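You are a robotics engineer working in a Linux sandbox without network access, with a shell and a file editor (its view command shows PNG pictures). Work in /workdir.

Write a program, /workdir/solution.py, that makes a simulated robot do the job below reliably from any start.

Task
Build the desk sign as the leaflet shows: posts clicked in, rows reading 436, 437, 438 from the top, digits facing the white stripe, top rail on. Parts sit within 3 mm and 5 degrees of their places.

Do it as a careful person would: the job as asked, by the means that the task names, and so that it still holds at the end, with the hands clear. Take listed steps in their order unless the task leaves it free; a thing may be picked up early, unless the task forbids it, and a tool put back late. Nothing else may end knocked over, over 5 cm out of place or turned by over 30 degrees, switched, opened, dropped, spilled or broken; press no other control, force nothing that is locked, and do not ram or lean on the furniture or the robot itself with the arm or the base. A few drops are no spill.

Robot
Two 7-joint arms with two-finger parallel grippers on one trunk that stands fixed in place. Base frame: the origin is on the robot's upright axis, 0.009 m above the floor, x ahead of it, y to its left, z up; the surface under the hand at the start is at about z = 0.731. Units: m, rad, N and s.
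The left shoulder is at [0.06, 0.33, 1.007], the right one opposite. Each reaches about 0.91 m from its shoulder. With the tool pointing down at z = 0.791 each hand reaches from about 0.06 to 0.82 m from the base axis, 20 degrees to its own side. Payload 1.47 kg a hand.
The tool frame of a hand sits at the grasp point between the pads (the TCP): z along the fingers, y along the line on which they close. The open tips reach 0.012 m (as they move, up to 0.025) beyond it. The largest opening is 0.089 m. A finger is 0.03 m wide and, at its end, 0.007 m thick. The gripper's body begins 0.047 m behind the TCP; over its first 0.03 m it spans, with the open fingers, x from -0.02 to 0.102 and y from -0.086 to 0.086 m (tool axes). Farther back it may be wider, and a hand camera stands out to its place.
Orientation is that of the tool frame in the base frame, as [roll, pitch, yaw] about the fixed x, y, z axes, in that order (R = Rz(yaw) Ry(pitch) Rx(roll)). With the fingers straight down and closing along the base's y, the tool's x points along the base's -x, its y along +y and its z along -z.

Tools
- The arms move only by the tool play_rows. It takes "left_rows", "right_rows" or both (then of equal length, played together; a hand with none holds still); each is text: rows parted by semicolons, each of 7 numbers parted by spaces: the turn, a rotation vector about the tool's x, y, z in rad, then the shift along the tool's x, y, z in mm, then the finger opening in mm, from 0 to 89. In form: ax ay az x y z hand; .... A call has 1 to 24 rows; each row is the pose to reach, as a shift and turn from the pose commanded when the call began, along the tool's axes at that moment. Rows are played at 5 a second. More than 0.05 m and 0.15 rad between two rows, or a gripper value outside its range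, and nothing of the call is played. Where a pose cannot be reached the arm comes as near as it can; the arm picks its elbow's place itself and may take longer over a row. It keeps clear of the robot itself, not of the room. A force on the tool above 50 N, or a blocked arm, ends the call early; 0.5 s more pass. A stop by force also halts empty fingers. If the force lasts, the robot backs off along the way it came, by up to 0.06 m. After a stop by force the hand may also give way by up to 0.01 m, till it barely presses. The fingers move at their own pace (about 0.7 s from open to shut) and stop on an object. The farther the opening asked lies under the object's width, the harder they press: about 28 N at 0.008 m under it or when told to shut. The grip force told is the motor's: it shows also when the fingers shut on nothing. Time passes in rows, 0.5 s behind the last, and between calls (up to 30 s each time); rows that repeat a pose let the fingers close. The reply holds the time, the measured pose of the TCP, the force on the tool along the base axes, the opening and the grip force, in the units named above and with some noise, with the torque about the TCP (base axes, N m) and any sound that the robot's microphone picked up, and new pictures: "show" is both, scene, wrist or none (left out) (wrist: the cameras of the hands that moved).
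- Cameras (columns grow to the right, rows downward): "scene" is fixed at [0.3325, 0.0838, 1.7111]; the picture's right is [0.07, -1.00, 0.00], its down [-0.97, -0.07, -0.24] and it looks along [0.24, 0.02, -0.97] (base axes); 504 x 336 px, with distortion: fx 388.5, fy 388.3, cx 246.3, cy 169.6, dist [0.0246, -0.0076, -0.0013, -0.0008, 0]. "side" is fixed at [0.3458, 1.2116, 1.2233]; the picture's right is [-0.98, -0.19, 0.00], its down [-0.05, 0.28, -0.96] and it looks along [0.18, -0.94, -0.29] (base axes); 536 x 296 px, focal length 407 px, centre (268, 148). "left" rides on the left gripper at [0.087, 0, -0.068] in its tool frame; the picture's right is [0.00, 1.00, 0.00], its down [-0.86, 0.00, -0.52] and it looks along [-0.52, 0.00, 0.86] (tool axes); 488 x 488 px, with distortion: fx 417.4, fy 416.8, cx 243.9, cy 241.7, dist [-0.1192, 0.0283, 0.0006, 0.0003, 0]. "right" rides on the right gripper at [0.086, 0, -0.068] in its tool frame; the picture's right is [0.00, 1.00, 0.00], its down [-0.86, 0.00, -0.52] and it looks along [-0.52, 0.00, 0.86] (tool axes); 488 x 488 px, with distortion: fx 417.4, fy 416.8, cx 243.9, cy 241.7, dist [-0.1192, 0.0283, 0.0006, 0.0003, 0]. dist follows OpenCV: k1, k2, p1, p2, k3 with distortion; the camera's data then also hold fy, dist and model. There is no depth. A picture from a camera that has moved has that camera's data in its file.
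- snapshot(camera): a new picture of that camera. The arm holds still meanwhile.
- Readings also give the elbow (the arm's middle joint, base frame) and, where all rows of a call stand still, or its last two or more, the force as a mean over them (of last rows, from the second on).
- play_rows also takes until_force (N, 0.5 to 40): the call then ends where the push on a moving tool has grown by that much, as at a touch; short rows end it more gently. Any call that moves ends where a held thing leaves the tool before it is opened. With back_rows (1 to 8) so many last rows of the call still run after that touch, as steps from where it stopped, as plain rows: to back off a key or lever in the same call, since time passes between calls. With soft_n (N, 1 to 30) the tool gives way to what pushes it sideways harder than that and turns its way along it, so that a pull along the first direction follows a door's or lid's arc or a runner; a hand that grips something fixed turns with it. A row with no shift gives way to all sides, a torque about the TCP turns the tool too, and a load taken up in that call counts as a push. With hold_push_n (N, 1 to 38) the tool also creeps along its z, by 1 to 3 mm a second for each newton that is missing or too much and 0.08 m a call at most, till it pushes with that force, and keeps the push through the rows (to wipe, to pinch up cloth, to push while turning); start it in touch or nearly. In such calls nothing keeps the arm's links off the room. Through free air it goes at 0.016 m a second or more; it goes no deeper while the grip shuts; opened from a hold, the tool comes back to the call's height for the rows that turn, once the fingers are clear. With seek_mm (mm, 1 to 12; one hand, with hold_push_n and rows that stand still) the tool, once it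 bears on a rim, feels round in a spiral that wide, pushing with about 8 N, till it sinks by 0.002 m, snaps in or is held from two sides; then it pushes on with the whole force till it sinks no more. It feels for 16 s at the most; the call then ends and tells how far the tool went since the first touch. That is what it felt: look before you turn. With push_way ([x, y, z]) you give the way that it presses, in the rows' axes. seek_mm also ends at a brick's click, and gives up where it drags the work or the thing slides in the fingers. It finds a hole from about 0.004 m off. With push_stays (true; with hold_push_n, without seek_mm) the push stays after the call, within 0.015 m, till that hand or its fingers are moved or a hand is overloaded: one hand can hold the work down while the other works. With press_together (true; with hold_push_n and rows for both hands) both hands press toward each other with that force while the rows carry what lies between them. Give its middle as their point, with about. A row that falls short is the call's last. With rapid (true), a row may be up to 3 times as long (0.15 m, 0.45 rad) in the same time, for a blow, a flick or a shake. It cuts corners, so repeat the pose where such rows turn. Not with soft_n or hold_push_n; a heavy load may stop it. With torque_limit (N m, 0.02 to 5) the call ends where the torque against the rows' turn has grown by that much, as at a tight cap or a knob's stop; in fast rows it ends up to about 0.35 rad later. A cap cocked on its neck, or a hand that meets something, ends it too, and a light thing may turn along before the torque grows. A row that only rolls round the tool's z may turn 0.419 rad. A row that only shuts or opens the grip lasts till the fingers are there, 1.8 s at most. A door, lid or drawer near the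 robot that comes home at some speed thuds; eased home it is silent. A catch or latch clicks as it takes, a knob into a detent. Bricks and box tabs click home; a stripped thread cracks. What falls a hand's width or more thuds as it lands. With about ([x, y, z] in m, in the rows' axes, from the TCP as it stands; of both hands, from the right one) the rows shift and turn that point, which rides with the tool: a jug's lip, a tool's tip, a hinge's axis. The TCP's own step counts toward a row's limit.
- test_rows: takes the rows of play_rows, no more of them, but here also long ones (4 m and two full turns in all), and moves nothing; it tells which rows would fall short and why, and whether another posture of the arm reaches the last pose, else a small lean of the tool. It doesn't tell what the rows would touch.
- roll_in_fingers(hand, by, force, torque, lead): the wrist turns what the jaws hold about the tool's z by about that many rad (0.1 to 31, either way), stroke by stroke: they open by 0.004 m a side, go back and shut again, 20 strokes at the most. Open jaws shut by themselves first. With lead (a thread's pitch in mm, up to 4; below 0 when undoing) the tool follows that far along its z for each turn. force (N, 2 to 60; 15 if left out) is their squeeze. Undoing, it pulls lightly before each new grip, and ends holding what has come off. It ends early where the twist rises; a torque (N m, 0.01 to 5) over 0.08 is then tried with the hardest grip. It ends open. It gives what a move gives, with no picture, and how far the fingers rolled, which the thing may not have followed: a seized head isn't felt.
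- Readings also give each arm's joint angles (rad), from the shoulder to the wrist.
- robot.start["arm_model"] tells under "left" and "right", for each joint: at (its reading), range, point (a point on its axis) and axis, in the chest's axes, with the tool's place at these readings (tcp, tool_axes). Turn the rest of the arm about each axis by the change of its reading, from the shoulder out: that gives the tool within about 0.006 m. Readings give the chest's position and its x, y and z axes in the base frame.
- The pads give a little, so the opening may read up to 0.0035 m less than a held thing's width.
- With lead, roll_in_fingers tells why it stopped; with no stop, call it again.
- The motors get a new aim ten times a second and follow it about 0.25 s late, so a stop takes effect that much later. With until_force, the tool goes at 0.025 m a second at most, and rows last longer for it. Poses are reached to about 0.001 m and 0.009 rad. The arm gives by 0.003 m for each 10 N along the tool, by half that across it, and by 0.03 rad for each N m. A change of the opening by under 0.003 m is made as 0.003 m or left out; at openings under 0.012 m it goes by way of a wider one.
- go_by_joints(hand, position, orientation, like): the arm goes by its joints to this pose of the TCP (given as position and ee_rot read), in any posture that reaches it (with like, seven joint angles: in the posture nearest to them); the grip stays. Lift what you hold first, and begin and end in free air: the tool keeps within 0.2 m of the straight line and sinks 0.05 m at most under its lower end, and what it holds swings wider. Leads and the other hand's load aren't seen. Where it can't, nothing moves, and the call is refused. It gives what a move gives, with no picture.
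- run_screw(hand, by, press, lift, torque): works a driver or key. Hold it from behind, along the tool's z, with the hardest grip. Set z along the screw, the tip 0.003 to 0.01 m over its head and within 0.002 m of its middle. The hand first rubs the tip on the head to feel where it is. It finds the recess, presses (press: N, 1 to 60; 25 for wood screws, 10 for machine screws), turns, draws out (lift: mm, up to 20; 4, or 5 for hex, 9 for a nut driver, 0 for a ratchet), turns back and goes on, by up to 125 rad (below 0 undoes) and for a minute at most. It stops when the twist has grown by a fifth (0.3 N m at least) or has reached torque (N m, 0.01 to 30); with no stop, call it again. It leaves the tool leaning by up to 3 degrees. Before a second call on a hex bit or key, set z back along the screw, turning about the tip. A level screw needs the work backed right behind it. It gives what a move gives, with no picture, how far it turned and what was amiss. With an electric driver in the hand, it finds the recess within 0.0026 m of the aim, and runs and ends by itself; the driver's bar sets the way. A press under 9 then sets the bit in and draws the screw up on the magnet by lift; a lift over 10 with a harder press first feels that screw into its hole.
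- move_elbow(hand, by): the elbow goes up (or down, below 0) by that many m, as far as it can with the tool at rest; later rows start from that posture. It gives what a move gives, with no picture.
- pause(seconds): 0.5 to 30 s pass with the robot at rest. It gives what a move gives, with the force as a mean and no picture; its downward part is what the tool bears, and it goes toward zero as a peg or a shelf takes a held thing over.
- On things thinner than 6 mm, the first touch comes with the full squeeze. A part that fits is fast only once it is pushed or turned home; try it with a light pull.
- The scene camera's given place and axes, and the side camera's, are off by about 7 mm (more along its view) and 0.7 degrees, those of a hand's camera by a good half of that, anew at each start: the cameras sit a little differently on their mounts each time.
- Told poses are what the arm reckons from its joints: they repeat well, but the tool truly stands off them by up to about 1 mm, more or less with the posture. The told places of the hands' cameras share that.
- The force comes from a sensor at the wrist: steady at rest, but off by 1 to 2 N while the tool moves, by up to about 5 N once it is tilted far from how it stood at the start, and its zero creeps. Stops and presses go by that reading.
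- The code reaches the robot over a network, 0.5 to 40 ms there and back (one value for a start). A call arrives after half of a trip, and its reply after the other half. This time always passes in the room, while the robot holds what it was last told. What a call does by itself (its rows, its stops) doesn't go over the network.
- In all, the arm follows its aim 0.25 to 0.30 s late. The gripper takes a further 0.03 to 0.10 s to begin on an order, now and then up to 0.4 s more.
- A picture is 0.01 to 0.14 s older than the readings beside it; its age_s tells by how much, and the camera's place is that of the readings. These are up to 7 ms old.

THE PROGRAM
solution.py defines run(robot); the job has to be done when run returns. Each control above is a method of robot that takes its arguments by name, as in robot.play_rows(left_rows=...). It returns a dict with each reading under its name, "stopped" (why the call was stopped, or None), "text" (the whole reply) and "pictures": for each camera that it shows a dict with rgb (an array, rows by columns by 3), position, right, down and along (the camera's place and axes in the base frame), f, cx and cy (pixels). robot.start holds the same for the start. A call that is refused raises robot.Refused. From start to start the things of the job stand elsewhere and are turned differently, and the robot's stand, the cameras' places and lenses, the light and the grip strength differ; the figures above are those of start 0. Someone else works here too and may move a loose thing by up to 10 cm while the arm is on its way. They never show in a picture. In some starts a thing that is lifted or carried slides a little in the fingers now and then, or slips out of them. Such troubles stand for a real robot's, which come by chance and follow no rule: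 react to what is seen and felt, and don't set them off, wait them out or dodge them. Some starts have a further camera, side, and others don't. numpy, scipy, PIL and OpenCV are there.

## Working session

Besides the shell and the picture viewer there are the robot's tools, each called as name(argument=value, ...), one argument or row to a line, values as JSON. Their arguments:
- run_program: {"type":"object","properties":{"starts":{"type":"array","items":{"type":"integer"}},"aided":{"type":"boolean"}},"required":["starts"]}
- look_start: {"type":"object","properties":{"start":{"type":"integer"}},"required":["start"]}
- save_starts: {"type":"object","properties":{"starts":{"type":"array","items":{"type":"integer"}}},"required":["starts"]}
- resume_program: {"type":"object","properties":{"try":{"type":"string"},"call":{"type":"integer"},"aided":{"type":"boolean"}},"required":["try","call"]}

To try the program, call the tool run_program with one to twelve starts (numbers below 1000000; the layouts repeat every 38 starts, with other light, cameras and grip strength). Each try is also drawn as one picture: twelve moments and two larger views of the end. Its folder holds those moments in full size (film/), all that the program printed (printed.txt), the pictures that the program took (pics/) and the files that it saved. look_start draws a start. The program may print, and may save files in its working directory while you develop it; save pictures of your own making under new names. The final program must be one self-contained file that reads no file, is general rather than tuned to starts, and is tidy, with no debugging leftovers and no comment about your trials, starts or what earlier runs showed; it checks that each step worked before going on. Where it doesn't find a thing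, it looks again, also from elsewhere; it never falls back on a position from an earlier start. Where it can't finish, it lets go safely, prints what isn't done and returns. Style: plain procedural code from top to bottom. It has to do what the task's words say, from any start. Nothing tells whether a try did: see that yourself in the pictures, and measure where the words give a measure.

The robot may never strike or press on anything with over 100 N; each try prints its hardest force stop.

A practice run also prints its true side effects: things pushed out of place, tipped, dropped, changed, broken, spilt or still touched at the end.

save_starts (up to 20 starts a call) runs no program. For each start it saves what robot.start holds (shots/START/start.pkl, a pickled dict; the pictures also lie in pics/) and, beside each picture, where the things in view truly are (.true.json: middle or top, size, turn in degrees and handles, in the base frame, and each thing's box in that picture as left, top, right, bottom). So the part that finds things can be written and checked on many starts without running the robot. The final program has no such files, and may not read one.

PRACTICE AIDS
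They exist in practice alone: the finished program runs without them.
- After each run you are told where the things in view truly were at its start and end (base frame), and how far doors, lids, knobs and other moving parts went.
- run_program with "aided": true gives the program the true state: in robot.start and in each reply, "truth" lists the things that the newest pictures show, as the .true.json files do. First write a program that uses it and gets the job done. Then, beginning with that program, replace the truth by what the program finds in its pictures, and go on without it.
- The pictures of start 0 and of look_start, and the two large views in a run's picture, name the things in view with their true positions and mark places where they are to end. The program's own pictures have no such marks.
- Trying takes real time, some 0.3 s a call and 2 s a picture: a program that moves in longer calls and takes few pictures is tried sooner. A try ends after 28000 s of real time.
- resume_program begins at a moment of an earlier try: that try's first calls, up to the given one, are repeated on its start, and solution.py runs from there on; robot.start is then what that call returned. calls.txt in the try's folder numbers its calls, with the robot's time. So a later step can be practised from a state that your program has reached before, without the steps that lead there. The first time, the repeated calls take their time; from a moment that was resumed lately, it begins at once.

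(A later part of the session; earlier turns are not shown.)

```bash
cd /workdir && ls && wc -l src/*.py && cat build.sh
```

```text
base1.py
bench_measure.py
bench_search.py
bs.sh
build.sh
dev.py
e1.py
e10.py
e11.py
e12.py
e2.py
e3.py
e4.py
e5.py
e6.py
e7.py
e8.py
e9.py
ed.py
exp_survey.py
kin0.py
lg.sh
lib0.py
pics
poses.pkl
reach0.py
refs.pkl
runs
shots
show.py
show2.py
solution.py
src
src_v17
src_v25
start0
stuck.pkl
stuck0.pkl
t1.py
t10.py
t11.py
t12.py
t13.py
t14.py
t15.py
t16.py
t17.py
t18.py
t19.py
t2.py
t20.py
t21.py
t22.py
t23.py
t23b.py
t24.py
t25.py
t26.py
t27.py
t28.py
t29.py
t3.py
t30.py
t31.py
t32.py
t33.py
t34.py
t4.py
t5.py
t6.py
t7.py
t8.py
t9.py
v
z_dev.py
z_drop.py
z_res.py
z_res0.py
z_stress.py
  114 src/a_head.py
  260 src/b_robot.py
  126 src/c_kit.py
   70 src/d_cam.py
  100 src/e_fit.py
  266 src/f_search.py
   73 src/g_find.py
   52 src/h_read.py
  194 src/i_plan.py
  261 src/j_look.py
  277 src/k_work.py
   87 src/l_main.py
 1880 total
#!/bin/sh
cd /workdir
if [ "$1" = final ]; then cat src/[a-y]_*.py > solution.py; else cat src/[a-y]_*.py z_dev.py $1 > solution.py; fi
python -m pyflakes solution.py 2>/dev/null | grep -v redefinition; python -c "import ast;ast.parse(open('solution.py').read())"; wc -l solution.py
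```

```bash
cd /workdir && cat src/a_head.py src/b_robot.py src/c_kit.py
```

```text
"""Builds the desk sign: four posts, three rows of digit tiles, the top rail."""
import itertools
from types import SimpleNamespace

import cv2
import numpy as np
from scipy.linalg import block_diag
from scipy.spatial.transform import Rotation

MM = 0.001
HANDS = ("left", "right")
SIDE = {"left": 1, "right": -1}
OTHER = {"left": "right", "right": "left"}
X, Y, Z = np.eye(3)

# All that is known at the moment: the robot, its readings, the kit and the parts.
now = SimpleNamespace()


class Trouble(Exception):
    """A step did not work out; the caller looks again and has another go."""


# ---------------------------------------------------------------- geometry

def frame(position=(0, 0, 0), rotation=np.eye(3)):
    """4 x 4 poses from positions and rotation matrices (single or stacked)."""
    position, rotation = np.asarray(position, float), np.asarray(rotation, float)
    pose = np.zeros(np.broadcast_shapes(position.shape[:-1], rotation.shape[:-2]) + (4, 4))
    pose[..., :3, :3], pose[..., :3, 3], pose[..., 3, 3] = rotation, position, 1
    return pose


def spin(vector):
    """Rotation matrices from rotation vectors."""
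    vector = np.asarray(vector, float)
    return Rotation.from_rotvec(vector.reshape(-1, 3)).as_matrix().reshape(vector.shape + (3,))


def turn(axis, degrees):
    return frame(rotation=spin(np.multiply.outer(np.radians(degrees), axis)))


def apply(pose, points):
    return points @ np.swapaxes(pose[..., :3, :3], -1, -2) + (pose[..., None, :3, 3] if pose.ndim > 2 else pose[:3, 3])


def nudged(pose, twist):
    """The pose shifted by twist[:3] and turned about its origin by twist[3:], in base axes."""
    return frame(pose[..., :3, 3] + twist[..., :3], spin(twist[..., 3:]) @ pose[..., :3, :3])


def difference(pose, reference):
    """The twist that nudges the reference onto the pose."""
    relative = pose[..., :3, :3] @ np.swapaxes(reference[..., :3, :3], -1, -2)
    angles = Rotation.from_matrix(relative.reshape(-1, 3, 3)).as_rotvec().reshape(relative.shape[:-1])
    return np.concatenate([pose[..., :3, 3] - reference[..., :3, 3], angles], -1)


def raised(pose, height):
    return frame(np.multiply.outer(height, Z)) @ pose


def length(vectors):
    return np.linalg.norm(vectors, axis=-1)


def unit(vectors):
    return vectors / np.maximum(length(vectors), 1e-12)[..., None]


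def blocks(spans, scale=1.0):
    """Boxes as (poses, half sizes) from rows of x0, x1, y0, y1, z0, z1 in mm."""
    spans = np.reshape(spans, (-1, 3, 2)) * MM * scale
    return frame(spans.mean(2)), np.abs(spans[..., 1] - spans[..., 0]) / 2


def placed(pose, boxes):
    return pose[..., None, :, :] @ boxes[0], boxes[1]


def joined(groups):
    return np.concatenate([g[0] for g in groups], -3), np.concatenate([g[1] for g in groups])


def clearance(boxes, obstacles, far=0.04):
    """Least gap between each stacked set of boxes and the obstacles; below 0 they overlap."""
    (poses, halves), (fixed, sizes) = boxes, obstacles
    poses = poses.reshape(-1, len(halves), 4, 4)
    gaps = np.full(len(poses), far)
    extent = np.einsum("nbij,bj->nbi", np.abs(poses[..., :3, :3]), halves)
    for pose, size in zip(fixed, sizes):
        apart = np.abs(poses[..., :3, 3] - pose[:3, 3]) - extent - np.abs(pose[:3, :3]) @ size
        n, b = np.nonzero(apart.max(-1) < gaps.clip(0)[:, None])
        if len(n):
            local = np.linalg.inv(pose) @ poses[n, b]
            own = np.swapaxes(local[:, :3, :3], 1, 2)
            crossed = unit(np.cross(own[:, :, None], np.eye(3)).reshape(-1, 9, 3) + 1e-9)
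            axes = np.concatenate([own, np.broadcast_to(np.eye(3), own.shape), crossed], 1)
            reach = np.abs(axes) @ size + (np.abs(axes @ local[:, :3, :3]) * halves[b, None]).sum(-1)
            np.minimum.at(gaps, n, (np.abs(axes @ local[:, :3, 3:])[..., 0] - reach).max(1))
    return gaps


def hidden(eye, points, boxes, slack=0.0):
    """Which points have a box between them and the eye (a box around the eye does not count)."""
    inverse = np.linalg.inv(boxes[0])
    origin, halves = apply(inverse, eye[None]), (boxes[1][:, None] + slack).clip(0)
    rays = apply(inverse, points) - origin + 1e-12
    low, high = (-halves - origin) / rays, (halves - origin) / rays
    enter, leave = np.minimum(low, high).max(-1), np.maximum(low, high).min(-1)
    return ((enter < leave) & (enter < 1) & (enter > 0)).any(0)


# ---------------------------------------------------------------- the arms

REST = np.array([0.5, -0.3, -0.5, 1.7, -0.2, 1.5, -1.2])    # elbow up and a little outward
OPEN = 0.088


def tool(hand):
    angles = Rotation.from_euler("xyz", now.readings[hand + "_ee_rot"])
    return frame(now.readings[hand + "_position"], angles.as_matrix())


def joints(hand):
    return np.array(now.readings[hand + "_joint angles"])


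def force(hand):
    return np.array(now.readings[hand + "_contact_force"])


def opening(hand):
    return float(np.clip(now.readings[hand + "_gripper_width"], 0, OPEN))


def tip_depth(gap):
    """How far the finger tips reach beyond the TCP at an opening."""
    return np.sqrt(0.055 ** 2 - (gap / 2 - 0.009) ** 2) - 0.030


def pads(hand, gap):
    """The pose of the point between the pads where they hold a part."""
    return tool(hand) @ frame((tip_depth(gap) - 0.008) * Z)


def hand_boxes(gap):
    """The gripper with its camera and wrist, in the tool frame."""
    inner, tip = gap / 2 / MM, tip_depth(gap) / MM
    fingers = [(-x, x, s * (inner + y0), s * (inner + y1), tip - z1, tip - z0)
               for x, y0, y1, z0, z1 in ((15, 0, 6, 0, 38), (8, 6, 13, 6, 40), (16, 3, 20, 38, 55), (16, 3, 41, 51, 100))
               for s in (1, -1)]
    return blocks(fingers + [(-24, 24, -54, 54, -75, -47), (-38, 38, -54, 54, -150, -70), (67, 107, -17, 17, -88, -46),
                             (-57, 80, -22, 22, -122, -76), (-46, 46, -46, 46, -295, -150)])


def chain(hand, angles):
    """Tool poses, joint points and joint axes for stacked joint angles."""
    model = now.robot.start["arm_model"][hand]
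    pose = frame(np.tile(now.readings["chest position"], (len(angles), 1)), np.transpose(now.readings["chest axes"]))
    points, axes = [], []
    for k, (point, axis) in enumerate(zip(np.array(model["point"]), unit(np.array(model["axis"])))):
        points.append(pose[:, :3, :3] @ point + pose[:, :3, 3])
        axes.append(pose[:, :3, :3] @ axis)
        rotation = spin(np.outer(angles[:, k] - model["at"][k], axis))
        pose = pose @ frame(point - rotation @ point, rotation)
    return pose @ frame(model["tcp"], np.transpose(model["tool_axes"])), np.stack(points, 1), np.stack(axes, 1)


def link_boxes(hand, angles):
    """Upper arm and forearm as boxes in the base frame."""
    points = chain(hand, angles)[1]
    start, end = points[:, [0, 3]], points[:, [3, 5]]
    along = unit(end - start)
    across = unit(np.cross(along, Y + 1e-3))
    halves = np.c_[length(end - start)[0] / 2 + 0.05, np.full((2, 2), 0.055)]
    return frame((start + end) / 2, np.stack([along, across, np.cross(along, across)], -1)), halves


def arm_boxes(hand):
    links = link_boxes(hand, joints(hand)[None])
    return joined([placed(tool(hand), hand_boxes(opening(hand))), (links[0][0], links[1])])


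def postures(hand, poses, seeds=None):
    """Joint angles for stacked tool poses, and the room (rad) they leave to the joints' limits."""
    limits = np.array(now.robot.start["arm_model"][hand]["range"])
    limits[3, 0] = 0.5                                           # the arm is straight here
    angles = np.tile(REST, (len(poses), 1)) if seeds is None else np.array(seeds)
    for step in range(22):
        reached, points, axes = chain(hand, angles)
        if step == 0 and seeds is None:
            swing = np.einsum("nij,nik->njk", reached[:, :3, :3], poses[:, :3, :3])
            roll = np.arctan2(swing[:, 1, 0] - swing[:, 0, 1], swing[:, 0, 0] + swing[:, 1, 1])
            angles[:, 6] += roll * np.sum(axes[:, 6] * reached[:, :3, 2], -1)
            continue
        angles[:, 6] = (angles[:, 6] + np.pi) % (2 * np.pi) - np.pi if seeds is None else angles[:, 6]
        error = difference(poses, reached) * [1, 1, 1, 0.3, 0.3, 0.3]
        jacobian = np.concatenate([np.cross(axes, reached[:, None, :3, 3] - points), 0.3 * axes], -1)
        pull = (REST - angles) * [0.1, 0, 0.4, 0, 0.1, 0, 0] * (step < 16)
        normal = np.swapaxes(jacobian, 1, 2) @ jacobian + 2e-4 * np.eye(6)
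        change = pull + (jacobian @ np.linalg.solve(normal, (error - (pull[:, None] @ jacobian)[:, 0])[..., None]))[..., 0]
        angles += change / np.maximum(1, np.abs(change).max(1, keepdims=True) / 0.5)
        angles[:, :6] = angles[:, :6].clip(*limits[:6].T)
    room = np.minimum(angles - limits[:, 0], limits[:, 1] - angles).min(1)
    return angles, np.where(length(error) < 0.002, room, -1.0)


def note(reply):
    """Keeps the readings of a reply and any click in it, and watches over the part that is held."""
    now.readings, part = reply, now.held
    now.clicked |= any(word in line for line in reply["text"].splitlines() if "heard" in line for word in ("snap", "click"))
    if part is not None:
        part.pose = tool(part.hand) @ part.in_hand
        if opening(part.hand) < part.gripped - 0.003:
            now.held = None
            lose(part, "it slipped out of the fingers")
    return reply


def lose(part, why):
    """Marks a part as one that has to be looked for."""
    part.last, part.pose = part.pose, None
    raise Trouble(why)


def play(hand, steps, gap=None, **options):
    """Plays poses given in the tool frame as it stands; tells whether the call ran to its end."""
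    now.gap[hand] = now.gap[hand] if gap is None else gap
    rows = [[*twist[3:], *twist[:3] / MM, now.gap[hand] / MM] for twist in difference(steps, np.eye(4))]
    text = "; ".join(" ".join("%.4f" % value for value in row) for row in rows)
    try:
        reply = note(now.robot.play_rows(**{hand + "_rows": text}, **options))
    except now.robot.Refused as refusal:
        raise Trouble("move refused: %s" % refusal)
    return not reply["stopped"] and "out of reach" not in reply["text"]


def grip(hand, gap):
    play(hand, np.eye(4)[None], gap)


def line(start, end, count):
    return nudged(start, np.outer(np.arange(1, count + 1) / count, difference(end, start)))


def follow(hand, path, **options):
    """Plays a list of base-frame poses, in as many calls as that takes; it ends where the hand is stopped or falls short."""
    for chunk in np.array_split(path, -(-len(path) // 24)):
        if not play(hand, np.linalg.inv(tool(hand)) @ chunk, **options) or length(difference(chunk[-1], tool(hand))[3:]) > 0.1:
            return False
    return True


def row_count(start, end, stride):
    twist = difference(end, start)
    return int(max(length(twist[:3]) / stride, length(twist[3:]) / 0.12)) + 1


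def rows_along(corners, stride):
    return np.concatenate([line(a, b, row_count(a, b, stride)) for a, b in zip(corners, corners[1:])])


def move(hand, goal, stride=0.02, **options):
    """Straight to the goal in rows of the given length."""
    return follow(hand, rows_along([tool(hand), goal], stride), **options)


def free_hands():
    return [hand for hand in HANDS if now.held is None or now.held.hand != hand]


def carried_boxes(hand):
    """The hand and what it holds, in the tool frame."""
    boxes = hand_boxes(max(opening(hand), now.gap[hand]))
    if hand not in free_hands():
        boxes = joined([boxes, placed(now.held.in_hand, now.held.shape.boxes)])
    return boxes


def arm_gaps(hand, poses, seeds, obstacles):
    """How far the upper arm and forearm keep from the obstacles with the tool at each pose; -1 where it is out of reach."""
    angles, room = postures(hand, poses, np.broadcast_to(seeds, (len(poses), 7)))
    return np.where(room > 0, clearance(link_boxes(hand, angles), obstacles), -1)


def exits(hand, pose, posture, obstacles):
    """Points to which a hand can go from a pose straight and without turning, and the gaps that it has there."""
    outward = SIDE[hand] * Y
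    ways = unit(np.array([Z, -X, outward, Z - X, outward - X, Z + outward, Z - X + outward, -pose[:3, 2]]))
    shifts = ways[:, None] * np.arange(0, 0.245, 0.01)[:, None]
    gaps = clearance(placed(frame(shifts) @ pose, carried_boxes(hand)), obstacles).reshape(shifts.shape[:2])
    wanted = np.minimum(0.012, min(0.01, gaps[0, 0] - 0.002) + 0.1 * length(shifts[..., :2]))
    free = np.logical_and.accumulate(gaps >= wanted, 1) & np.isin(np.arange(25), (3, 7, 12, 18, 24))
    shifts, gaps = np.vstack([np.zeros(3), shifts[free]]), np.append(gaps[0, 0], gaps[free])
    keep = arm_gaps(hand, frame(shifts) @ pose, posture, obstacles) > 0
    keep[0] = True
    return pose[:3, 3] + shifts[keep], gaps[keep]


def route(hand, goal, posture):
    """Legs of a free path to the goal: straight out, across with the wrist turning the way its joints do, and straight in."""
    start, obstacles = tool(hand), joined([scene_boxes(now.held), arm_boxes(OTHER[hand])])
    (outs, out_gaps), (ins, in_gaps) = exits(hand, start, joints(hand), obstacles), exits(hand, goal, posture, obstacles)
    i, j = np.indices((len(outs), len(ins))).reshape(2, -1)
    span = length(outs[i] - ins[j])
    low = np.maximum(0, now.table + 0.13 - outs[i, 2]) + np.maximum(0, now.table + 0.13 - ins[j, 2])
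    order = np.argsort(length(outs[i] - outs[0]) + span + length(ins[j] - ins[0]) + 3 * low * (span > 0.08) + 0.02 * (i > 0) + 0.02 * (j > 0))
    share = np.linspace(0, 1, 41)[:, None]
    seeds = joints(hand) + share * (posture - joints(hand))
    rotations = np.concatenate([[start[:3, :3]], chain(hand, seeds[1:-1])[0][:, :3, :3], [goal[:3, :3]]])
    swing = length(difference(frame(rotation=rotations[1:]), frame(rotation=rotations[:-1]))).sum()
    arm_margin = min(0.01, clearance(link_boxes(hand, seeds[[0, -1]]), obstacles).min() - 0.005)
    for wanted, widening in ((0.015, 0.2), (0.004, 0.05)):
        tried = 0
        for batch in np.array_split(order, len(order) // 30 + 1):
            paths = frame(outs[i[batch], None] + share * (ins[j[batch]] - outs[i[batch]])[:, None], rotations)
            gaps = clearance(placed(paths, carried_boxes(hand)), obstacles).reshape(len(batch), -1)
            gone = widening * (span[batch, None] + 0.1 * swing)
            least = np.minimum(out_gaps[i[batch], None] + gone * share.T, in_gaps[j[batch], None] + gone * (1 - share.T)) - 0.002
            for path in paths[(gaps >= np.minimum(wanted, least)).all(1)][:8]:
                tried += 1
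                if arm_gaps(hand, path[4:-1:4], seeds[4:-1:4], obstacles).min() > arm_margin:
                    count = int(max(length((path[0] - path[-1])[:3, 3]) / 0.035, swing / 0.1, np.ptp(seeds, axis=0).max() / 0.11)) + 1
                    across = path[np.unique(np.linspace(0, 40, count + 1).round().astype(int))]
                    legs = zip(([start, path[0]], across, [path[-1], goal]), (out_gaps[0], 2 * wanted, in_gaps[0]))
                    return [rows_along(leg, np.clip(2 * gap, 0.012, 0.045)) for leg, gap in legs if np.ptp(leg, axis=0).max() > 1e-4]
            if tried > 60:
                break
    return None


def travel(hand, goal, posture=None):
    """Takes the hand to the goal through free air."""
    legs = route(hand, goal, postures(hand, goal[None])[0][0] if posture is None else posture)
    if legs is None:
        raise Trouble("no free way for the %s hand" % hand)
    for leg in legs:
        if not follow(hand, leg):
            raise Trouble("the %s hand was stopped on its way" % hand)
    miss = difference(goal, tool(hand))
    if length(miss[:3]) > 0.01 or length(miss[3:]) > 0.06:
        raise Trouble("the %s hand fell short" % hand)


def parking(hand):
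    return frame([0.30, 0.42 * SIDE[hand], now.table + 0.36]) @ turn(Z, 60 * SIDE[hand]) @ turn(Y, 180)


def go_home(hand):
    """By the joints to the parking place, which also unwinds the arm."""
    goal = parking(hand)
    angles = Rotation.from_matrix(goal[:3, :3]).as_euler("xyz")
    try:
        note(now.robot.go_by_joints(hand=hand, position=goal[:3, 3].tolist(), orientation=angles.tolist(),
                                    like=postures(hand, goal[None])[0][0].tolist()))
    except now.robot.Refused:
        return False
    return True


def park(hand):
    """Takes a hand out of the way; if the other one bars that, it goes first."""
    goal = parking(hand)
    posture = postures(hand, goal[None])[0][0]
    if length(difference(goal, tool(hand))) > 0.05:
        if route(hand, goal, posture) is None:
            travel(OTHER[hand], parking(OTHER[hand]))
        travel(hand, goal, posture)
    if np.abs(joints(hand) - posture).max() > 0.25:
        go_home(hand)


# ---------------------------------------------------------------- the kit
# Proportions in mm; now.scale, which is measured, gives the real sizes. The foot's frame has its origin
# on top of it, x away from the white stripe, y along the row of sockets and z up. The board with its
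# racks has the same frame as long as the foot, which stands loose on it, has not shifted.

MAT, TABLE = -22, -32
SOCKETS = (75, 25, -25, -75)
HOLDERS = [(18, y) for y in (225, 165, -165, -225)]
SLOTS = [(x, y) for x in (-128, -55) for y in (258, 200, 142, -142, -200, -258)]
POST_LOW, POST_SHOULDER, POST_TOP = -14, 121, 129       # heights on a seated post
HOLDER_TOP = -7.5
TILE = (6, 44, 40)
RAIL = (22, 172, 16)
ROWS = ("438", "437", "436")                            # from the bottom up

# Colour steps that are expected from outside to inside of an outline.
ANY, BRIGHT, DARK = (0, 0, 0), (1, 1, 1), (-1, -1, -1)
WOOD, NAVY = (1, 0, -1), (-0.5, -0.5, 1)


def edge(start, end, faces, outward, tint, pitch):
    """Sample rows along an edge: point, direction, the two faces that meet there, outward direction, tint."""
    start, end = np.array(start, float), np.array(end, float)
    count = max(3, int(length(end - start) / pitch))
    points = start + np.outer((np.arange(count) + 0.8) / (count + 0.6), end - start)
    return np.array([[point, unit(end - start), *faces, unit(outward), tint] for point in points])


def box_edges(span, tint=ANY, corner=0, pitch=4, top_only=False):
    """The edges of a box; its upright corners may be rounded."""
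    span, rows = np.reshape(span, (3, 2)).astype(float), []
    for along, (a, b) in enumerate(((1, 2), (0, 2), (0, 1))):
        for i, j in itertools.product((0, 1), (0, 1)):
            if (top_only and (along == 2 or j == 0)) or (corner and along == 2):
                continue
            ends = np.zeros((2, 3))
            ends[:, along], ends[:, a], ends[:, b] = span[along] + [corner, -corner], span[a, i], span[b, j]
            faces = np.eye(3)[a] * (2 * i - 1), np.eye(3)[b] * (2 * j - 1)
            rows.append(edge(*ends, faces, faces[0] + faces[1], tint, pitch))
    return np.concatenate(rows)


def mark_edges(x0, x1, y0, y1, z, tint, face=Z, pitch=4):
    """The outline of a stripe or a hole on a level face."""
    sides = (((x0, y0), (x0, y1), -X), ((x1, y0), (x1, y1), X), ((x0, y0), (x1, y0), -Y), ((x0, y1), (x1, y1), Y))
    return np.concatenate([edge((*a, z), (*b, z), (face, face), outward, tint, pitch) for a, b, outward in sides])


def centred(size):
    return [side * extent / 2 for extent in size for side in (-1, 1)]


def make_shape(spans, edges, hull=None, same=(), alike=(), wobble=(3, 3), colour_weight=0.4):
    """Boxes, edge samples, outer edges and inner points of a thing, and the turns that leave it the same or alike."""
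    edges, hull, boxes = np.concatenate(edges), np.concatenate(hull or edges[:1]), blocks(spans, now.scale)
    edges[:, 0] *= MM * now.scale
    hull[:, 0] *= MM * now.scale
    random, volumes = np.random.default_rng(0), boxes[1].prod(1)
    chosen = random.choice(len(volumes), 50, p=volumes / volumes.sum())
    core = boxes[0][chosen, :3, 3] + boxes[1][chosen] * random.uniform(-0.85, 0.85, (50, 3))
    middle = (edges[:, 0].min(0) + edges[:, 0].max(0)) / 2
    same, alike = (frame(middle) @ np.array([np.eye(4), *turns]) @ frame(-middle) for turns in (same, alike))
    return SimpleNamespace(boxes=boxes, edges=edges, hull=hull, core=core, middle=middle, same=same, alike=alike,
                           wobble=wobble, colour_weights=np.full(50, colour_weight))


def build_shapes():
    block, stripe = (-29, 29, -95, 95, MAT, 0), (-25.5, -19.1, -88, 88, 0, 0.05)
    sockets = [mark_edges(-6.25, 6.25, y - 5.25, y + 5.25, 0, DARK, pitch=2) for y in SOCKETS]
    foot = make_shape([block, stripe], [mark_edges(*stripe[:5], BRIGHT, pitch=3), box_edges(block, DARK, 7, 6, True)] + sockets)

    plates = [(-165, 45, -300, 300, TABLE, MAT - 0.6), (-162.5, 42.5, -297.5, 297.5, MAT - 1, MAT)]
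    racks = [(x - 11, x + 11, y - 86, y + 86, MAT, -14.3) for x in (-128, -55) for y in (200, -200)]
    holders = [(2, 34, y - 50, y + 50, MAT, HOLDER_TOP) for y in (195, -195)]
    walls = [(x, x + 7, *rest) for x0, x1, *rest in racks for x in (x0, x1 - 7)]
    board = make_shape(plates + walls + holders, [box_edges(span, WOOD, 3, 6, True) for span in racks + holders])

    flanges = [(x - 2.2, x + 2.2, -7, 7, 0, POST_SHOULDER) for x in (5.8, -5.8)]
    peg, tenon = (-3.2, 3.2, -2.5, 2.5, POST_SHOULDER, POST_TOP), (-5.75, 5.75, -4.75, 4.75, POST_LOW, 0)
    sharp = np.concatenate([box_edges(span) for span in flanges])
    sharp = sharp[(np.abs(sharp[:, 0, 0]) > 5.5) | (sharp[:, 0, 2] < POST_SHOULDER - 5)]       # the grooves flare at the top
    ends = [box_edges(np.add(span, (0, 0, 0, 0, 0.6, -0.6)), pitch=2) for span in (peg, tenon)]
    post = make_shape(flanges + [(-4, 4, -2.5, 2.5, 0, POST_SHOULDER), peg, tenon],
                      [sharp, ends[0][ends[0][:, 0, 2] > POST_SHOULDER + 1], ends[1][ends[1][:, 0, 2] < -1]],
                      [box_edges(span) for span in ((-8, 8, -7, 7, 0, POST_SHOULDER), peg, tenon)], [turn(Z, 180)],
                      [turn(Z, 90), turn(X, 180), turn(X, 180) @ turn(Z, 90)], ((2.5, 2.5, 7), (2.5, 2.5, 15)))

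    half_turns = turn(np.eye(3), 180)
    tile = make_shape([centred(TILE)], [box_edges(centred(TILE), NAVY, pitch=3)], None, half_turns, [turn(X, 90)], (3, 8), 0.6)

    holes = [mark_edges(-3.7, 3.7, y - 3, y + 3, side * RAIL[2] / 2, DARK, side * Z) for y in SOCKETS for side in (1, -1)]
    rail = make_shape([centred(RAIL)], [box_edges(centred(RAIL), ANY, 2)] + holes, None, half_turns, [turn(Y, 90)], ((2.5, 7, 2.5), (2, 15, 2)))

    leaflet = make_shape([(0, 4, -215, 215, 0, 300)], [edge((0, -180, 0), (0, 180, 0), (-X, X), -Z, ANY, 4)], colour_weight=0.6)
    across = np.random.default_rng(0).permutation(np.linspace(-190, 190, 50))
    on_card = np.arange(50) % 2 == 0                    # the others lie on the table in front of it
    leaflet.core = (np.outer(across, Y) + np.where(on_card[:, None], 7 * Z, (-7, 0, -4))) * MM
    leaflet.colour_weights *= np.where(on_card, 1, -1)
    now.shapes = {"foot": foot, "board": board, "post": post, "tile": tile, "rail": rail, "leaflet": leaflet}


def on_board(x, y, z):
    """The pose of a point of the board, given in the kit's proportions."""
    return now.board @ frame(np.array([x, y, z]) * MM * now.scale)


def on_foot(x, y, z):
    return now.foot @ frame(np.array([x, y, z]) * MM * now.scale)


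def surroundings():
    """The room beside the work, where things may stand that the program has not looked at."""
    if now.board is None:
        return blocks((150, 1500, -1500, 1500, -200, 0))
    return placed(now.board, blocks([(-300, 400, y, 2 * y, TABLE, 130) for y in (430, -430)]))


def scene_boxes(skip=None, table=True):
    """All that stands in the way, save one part."""
    groups = [placed(frame([0, 0, now.table]), blocks((150, 1500, -1500, 1500, -200, 0)))] if table else []
    if now.board is not None:
        groups += [placed(now.foot, now.shapes["foot"].boxes), placed(now.board, now.shapes["board"].boxes)]
    groups += [placed(part.pose, part.shape.boxes) for part in now.parts if part is not skip and part.pose is not None]
    return joined(groups)
```

```bash
cd /workdir && cat src/k_work.py
```

```text
# ---------------------------------------------------------------- the work

# The force (N) and the stride (m) of the first push on a part, and of later ones.
PUSHES = {"post": ((38, 0.003), (40, 0.007)), "tile": ((8, 0.003), (12, 0.003)), "rail": ((15, 0.003), (35, 0.003))}


def close_in(hand, part, grasp, width):
    """From the stand-off to the grasp, feeling its way, and shuts the fingers on the part."""
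    goal = part.pose @ grasp
    move(hand, goal @ frame(-0.015 * Z), 0.005, until_force=6)
    if not slide_to(hand, goal, goal[:3, 2], 4):
        short = (goal[:3, 3] - tool(hand)[:3, 3]) @ goal[:3, 2]
        move(hand, tool(hand) @ frame(-(0.03 if short > 0.003 else 0.003) * Z), 0.01)
        if short > 0.003:
            lose(part, "the fingers met something on the way to it")
    grip(hand, 0)
    if not -0.0045 < opening(hand) - width < 0.003:
        grip(hand, max(width, opening(hand)) + PLAY)
        move(hand, tool(hand) @ frame(-STANDOFF * Z), 0.01, until_force=10)
        lose(part, "the fingers did not close on it")
    in_hand = np.linalg.inv(tool(hand)) @ squared(part.pose, pads(hand, width))
    part.hand, part.in_hand, part.width, part.gripped, now.held = hand, in_hand, width, opening(hand), part


def slide_to(hand, goal, direction, limit):
    """Lines up with the goal, then goes to it along the direction in short rows; tells whether it met nothing."""
    ahead = (goal[:3, 3] - tool(hand)[:3, 3]) @ direction
    return follow(hand, line(frame(-ahead * direction) @ goal, goal, int(abs(ahead) / 0.002) + 1), until_force=limit)


def let_go(hand, width):
    grip(hand, width + PLAY)
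    move(hand, tool(hand) @ frame(-STANDOFF * Z), 0.005, until_force=10)


def pick(part):
    """Takes a part where it lies, after a last look from just above it, and lifts it."""
    options = ways_to_pick(part, now.grips[part.kind])
    if not options or options[0][0] > 2 * HAND_OVER:
        options = sorted(options + ways_to_pick(part, odd_grips(part)), key=lambda option: option[0])
    if not options:
        shove(part)
        lose(part, "it had to be pushed clear")
    _, hand, grasp, width = options[0]
    park(OTHER[hand])
    now.gap[hand] = width + PLAY
    travel(hand, part.pose @ grasp @ frame(-STANDOFF * Z))
    fitted = fit([photo(hand)], part, part.pose, spread((2, 2, 0.5), (1, 1, 1.5)), 3).part
    if fitted.share < 0.45 or length(difference(fitted.pose, part.pose)[:3]) > 0.005:
        lose(part, "it is not where it was")
    part.pose = fitted.pose
    close_in(hand, part, grasp, width)
    lying = tool(hand)
    if not move(hand, raised(lying, 0.025), 0.005, until_force=9):
        move(hand, lying)
        now.held = None
        let_go(hand, width)
        lose(part, "it does not lift")


def read_in_hand(tile):
    """Shows the front of a held tile to the other hand's camera."""
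    watcher = OTHER[tile.hand]
    poses, costs = in_the_air(tile)
    costs += 8 * (poses[:, :3, 0] @ unit(np.array([-0.4, SIDE[watcher], 0.4])))
    park(watcher)
    travel(tile.hand, poses[costs.argmin()] @ np.linalg.inv(tile.in_hand))
    front = -tile.pose[:3, 0]
    bearing, slope = np.degrees([np.arctan2(front[1], -front[0]), np.arccos(front[2])])
    measure(tile, [vantage(watcher, tile.pose[:3, 3], bearing, min(slope, 65), 0.2), photo(tile.hand)])
    if not tile.known:
        tile.in_hand = tile.in_hand @ turn(Z, 180)
        raise Trouble("its digit can't be read")


def hand_over(part):
    """Passes the held part to the other hand, in the air over the mat."""
    giver, taker, grips, held_by = part.hand, OTHER[part.hand], now.grips[part.kind], part.width
    fits = finger_gaps(grips.poses, grips.widths, placed(np.linalg.inv(part.in_hand), finger_room(held_by))) > 0.003
    poses, costs = in_the_air(part)
    meetings = []
    for total, _, grasp, width in rank_grasps(part, grips, {taker: np.where(fits, 0, np.inf)})[:12]:
        together = total + costs + air_costs(part, taker, poses @ grasp, width)
        meetings += [(together[k], poses[k], grasp, width) for k in np.argsort(together)[:1] if together[k] < np.inf]
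    if not meetings:
        raise Trouble("the other hand can't take it over")
    _, pose, grasp, width = min(meetings, key=lambda meeting: meeting[0])
    park(taker)
    travel(giver, pose @ np.linalg.inv(part.in_hand))
    now.gap[taker] = width + PLAY
    travel(taker, part.pose @ grasp @ frame(-STANDOFF * Z))
    before = part.pose
    measure(part, [photo(taker), photo(giver)])
    if length(difference(part.pose, before) * [1, 1, 1, 0.04, 0.04, 0.04]) > 0.007:
        raise Trouble("it sits otherwise in the fingers than was planned")
    close_in(taker, part, grasp, width)
    let_go(giver, held_by)
    park(giver)


def best_release(part, reluctance=0.5):
    """The pose in which the held part is best let go, or None if its hand can't bring it there as it is held."""
    poses, costs = releases(part)[0], placing_costs(part, np.linalg.inv(part.in_hand)[None], [part.width])[part.hand][:, 0]
    return poses[np.argmin(costs + reluctance * length(difference(poses, part.pose)[:, 3:]))] if costs.min() < 20 else None


def insert(part):
    """Lines the held part up over its place under both hands' cameras, lets it in and lets go."""
    hand, watcher = part.hand, OTHER[part.hand]
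    over = lambda release, gap: raised(release, place(part)[2, 3] + entry(part) + gap - release[2, 3])
    park(watcher)
    travel(hand, over(best_release(part), 0.028) @ np.linalg.inv(part.in_hand))
    mouth = on_foot(*part.place[:2], {"post": 25, "tile": POST_SHOULDER - 15, "rail": part.place[2] - 15}[part.kind])[:3, 3]
    bearing = SIDE[watcher] * (15 + 40 * abs(tool(hand)[:3, 1] @ now.foot[:3, 1]))
    view = vantage(watcher, mouth, bearing, 60, 0.24, apply(part.pose, part.shape.edges[::6, 0]), part.pose[2, 3] - best_release(part)[2, 3])
    offset, misses = np.zeros(3), 0
    for _ in range(10):
        measure(part, [view or photo(watcher), photo(hand)])
        view, release = None, best_release(part, 5)
        error = None if release is None else difference(part.pose, over(release, 0.004))
        if release is None or length(error[3:]) > 0.5:
            raise Trouble("it sits otherwise in the fingers than was planned")
        if length(error[:3]) > 0.002 or length(error[3:]) > 0.015:
            if not move(hand, over(release, 0.004) @ np.linalg.inv(part.in_hand), 0.004, until_force=5):
                move(hand, raised(tool(hand), 0.01), 0.005)
            continue
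        tip = apply(part.pose, part.shape.middle) + (part.pose[:3, 2] * (POST_LOW - 57.5) * MM if part.kind == "post" else 0)
        shift = np.append((release[:3, 3] - tip)[:2], release[2, 3] - part.pose[2, 3] - 0.002 * (part.kind != "tile"))
        slide_to(hand, frame(shift + offset) @ tool(hand), -Z, 6)
        depth = place(part)[2, 3] + entry(part) - part.pose[2, 3]
        if depth > {"post": 0.008, "tile": 0.017, "rail": 0.003}[part.kind]:
            now.held = None
            let_go(hand, part.width)
            return [photo(watcher), photo(hand)]
        move(hand, raised(tool(hand), depth + 0.005), 0.004)
        misses += 1
        offset = spin(2.4 * misses * Z) @ X * 0.0006 * np.sqrt(misses - 1)
    raise Trouble("it does not go in")


def poise(part, start, end):
    """Brings shut finger tips over a point on top of a part, so that they can go on down to the end.

    Returns the hand and its pose less the point. Where the hand has to lean to get there, its fingers stay
    a little apart, so that a post's peg catches between them.
    """
    yaws, leans = np.array(list(itertools.product(range(0, 360, 15), range(-24, 25, 4)))).T
    stances = frame(rotation=now.foot[:3, :3]) @ turn(Z, yaws) @ turn(X, leans) @ turn(Y, 180) @ frame(-tip_depth(0) * Z)
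    costs = rate((frame(np.array([start, end]) + 0.003 * Z)[:, None] @ stances).reshape(-1, 4, 4), 0.0, scene_boxes(part))
    for hand in HANDS:
        costs[hand] = costs[hand].reshape(2, -1).max(0) + np.abs(leans) / 10
        costs[hand] += 0.3 * length(difference(stances, tool(hand))[:, 3:]) + 2 * length(tool(hand)[:2, 3] - start[:2])
    hand = min(HANDS, key=lambda hand: costs[hand].min())
    if costs[hand].min() == np.inf:
        raise Trouble("no finger tip can get at it")
    k = costs[hand].argmin()
    poses, other = frame([end, start, start + 0.06 * Z]) @ stances[k], arm_boxes(OTHER[hand])
    if min(*clearance(placed(poses, hand_boxes(0)), other), *clearance(link_boxes(hand, postures(hand, poses)[0]), other)) < 0.03:
        park(OTHER[hand])
    now.gap[hand] = 0.003 * bool(leans[k])
    travel(hand, frame(start + 0.02 * Z) @ stances[k])
    grip(hand, now.gap[hand])
    return hand, stances[k]


def press(part, limit, stride):
    """Pushes a part from above with the finger tips, stride by stride, till it clicks or takes the limit's force."""
    top = {"post": POST_TOP, "tile": TILE[2] / 2, "rail": RAIL[2] / 2}[part.kind] * MM * now.scale * Z
    start, end = apply(part.pose, top), apply(place(part), top)
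    hand, stance = poise(part, start, end)
    unloaded, pushed = force(hand), np.zeros(3)
    slide_to(hand, frame(np.append(start[:2], end[2] - 0.003)) @ stance, -Z, 3)
    for _ in range(18):
        load = force(hand) - unloaded
        if now.clicked or load[2] > limit:
            break
        sideways = (((frame(end) @ stance)[:3, 3] - tool(hand)[:3, 3]) * 0.7 + load * 0.25 * MM).clip(-0.0015, 0.0015)
        step = np.append(sideways[:2], -stride)
        pushed += step
        if not play(hand, frame(step @ tool(hand)[:3, :3])[None]):
            pushed[:] = 0
            break
    play(hand, frame(np.outer((0.25, 0.5, 0.75, 1), -pushed) @ tool(hand)[:3, :3]))
    for height in (0.005, 0.055):
        move(hand, raised(tool(hand), height))


def shove(part):
    """Pushes a part that no grasp has room for toward freer ground, with shut finger tips from the side."""
    hand, pose, shift = way_to_shove(part)
    park(OTHER[hand])
    now.gap[hand] = 0
    travel(hand, pose @ frame(-STANDOFF * Z))
    move(hand, pose @ frame(-0.015 * Z), 0.005, until_force=6)
    if not slide_to(hand, pose, pose[:3, 2], 3):
        move(hand, raised(tool(hand), 0.001))
    move(hand, frame(shift) @ tool(hand), 0.003, until_force=5)
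    move(hand, frame(-0.003 * unit(shift)) @ tool(hand))
    move(hand, tool(hand) @ frame(-STANDOFF * Z), 0.005, until_force=10)


def height_over_place(part):
    return part.pose[2, 3] - place(part)[2, 3]


def stands_in_place(part):
    """Whether the part is known to be in its socket, in its grooves or on its pegs, home or not."""
    offset = min(difference(part.pose @ part.shape.same[:1 if part.kind == "tile" else None], place(part)), key=length)
    return length(offset[:2]) < 0.002 and -0.008 < offset[2] < entry(part) and length(offset[3:]) < 0.15


def bring(part):
    """Takes a part from wherever it is to its place and lets go of it; returns views of it there."""
    if now.held is None:
        pick(part)
    if part.kind == "tile" and not part.known:
        read_in_hand(part)
    for _ in range(4):
        if best_release(part) is not None:
            now.clicked = False
            return insert(part)
        hand_over(part)
    raise Trouble("no grasp suits its place")


def check_place(part, views):
    """Makes sure that a part is in its place: by these views, or else by looking for it."""
    part.last = part.pose
    if not seen_in_place(part, views):
        find(part)
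    if not stands_in_place(part):
        raise Trouble("it is not in its place")


def settle(part):
    """Gets a part that stands in its place all the way home: a post is heard to click, the others are seen to be down."""
    if now.clicked if part.kind == "post" else part.kind == "tile" and height_over_place(part) < 0.0025:
        return
    now.clicked = False
    press(part, *PUSHES[part.kind][part.pressed])
    part.pressed = True
    if part.kind == "post" and now.clicked:
        return
    check_place(part, front_views(part))
    if part.kind == "post" or height_over_place(part) > 0.0025:
        raise Trouble("it has not gone home")


def stand_back():
    """Parks both hands, so that the next go starts afresh."""
    for hand in HANDS:
        try:
            park(hand)
        except Trouble as trouble:
            print("standing back: %s" % trouble)


def install(part, spot, name):
    """Gets one part to its place, whatever state it is in, and looks again after each trouble."""
    part.place, part.troubles, part.pressed, now.clicked = spot, 0, False, False
    while part.troubles < 9:
        try:
            if now.held is None and part.pose is None:
                find(part)
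            if now.held is not None or not stands_in_place(part):
                check_place(part, bring(part))
            if spot[2] >= 0:                            # part of the sign, not just laid on the mat
                settle(part)
                part.pose, part.seated = place(part), True
            return
        except Trouble as trouble:
            print("%s: %s" % (name, trouble))
            part.troubles += 1
            stand_back()
    raise Trouble("%s is not in" % name)
```

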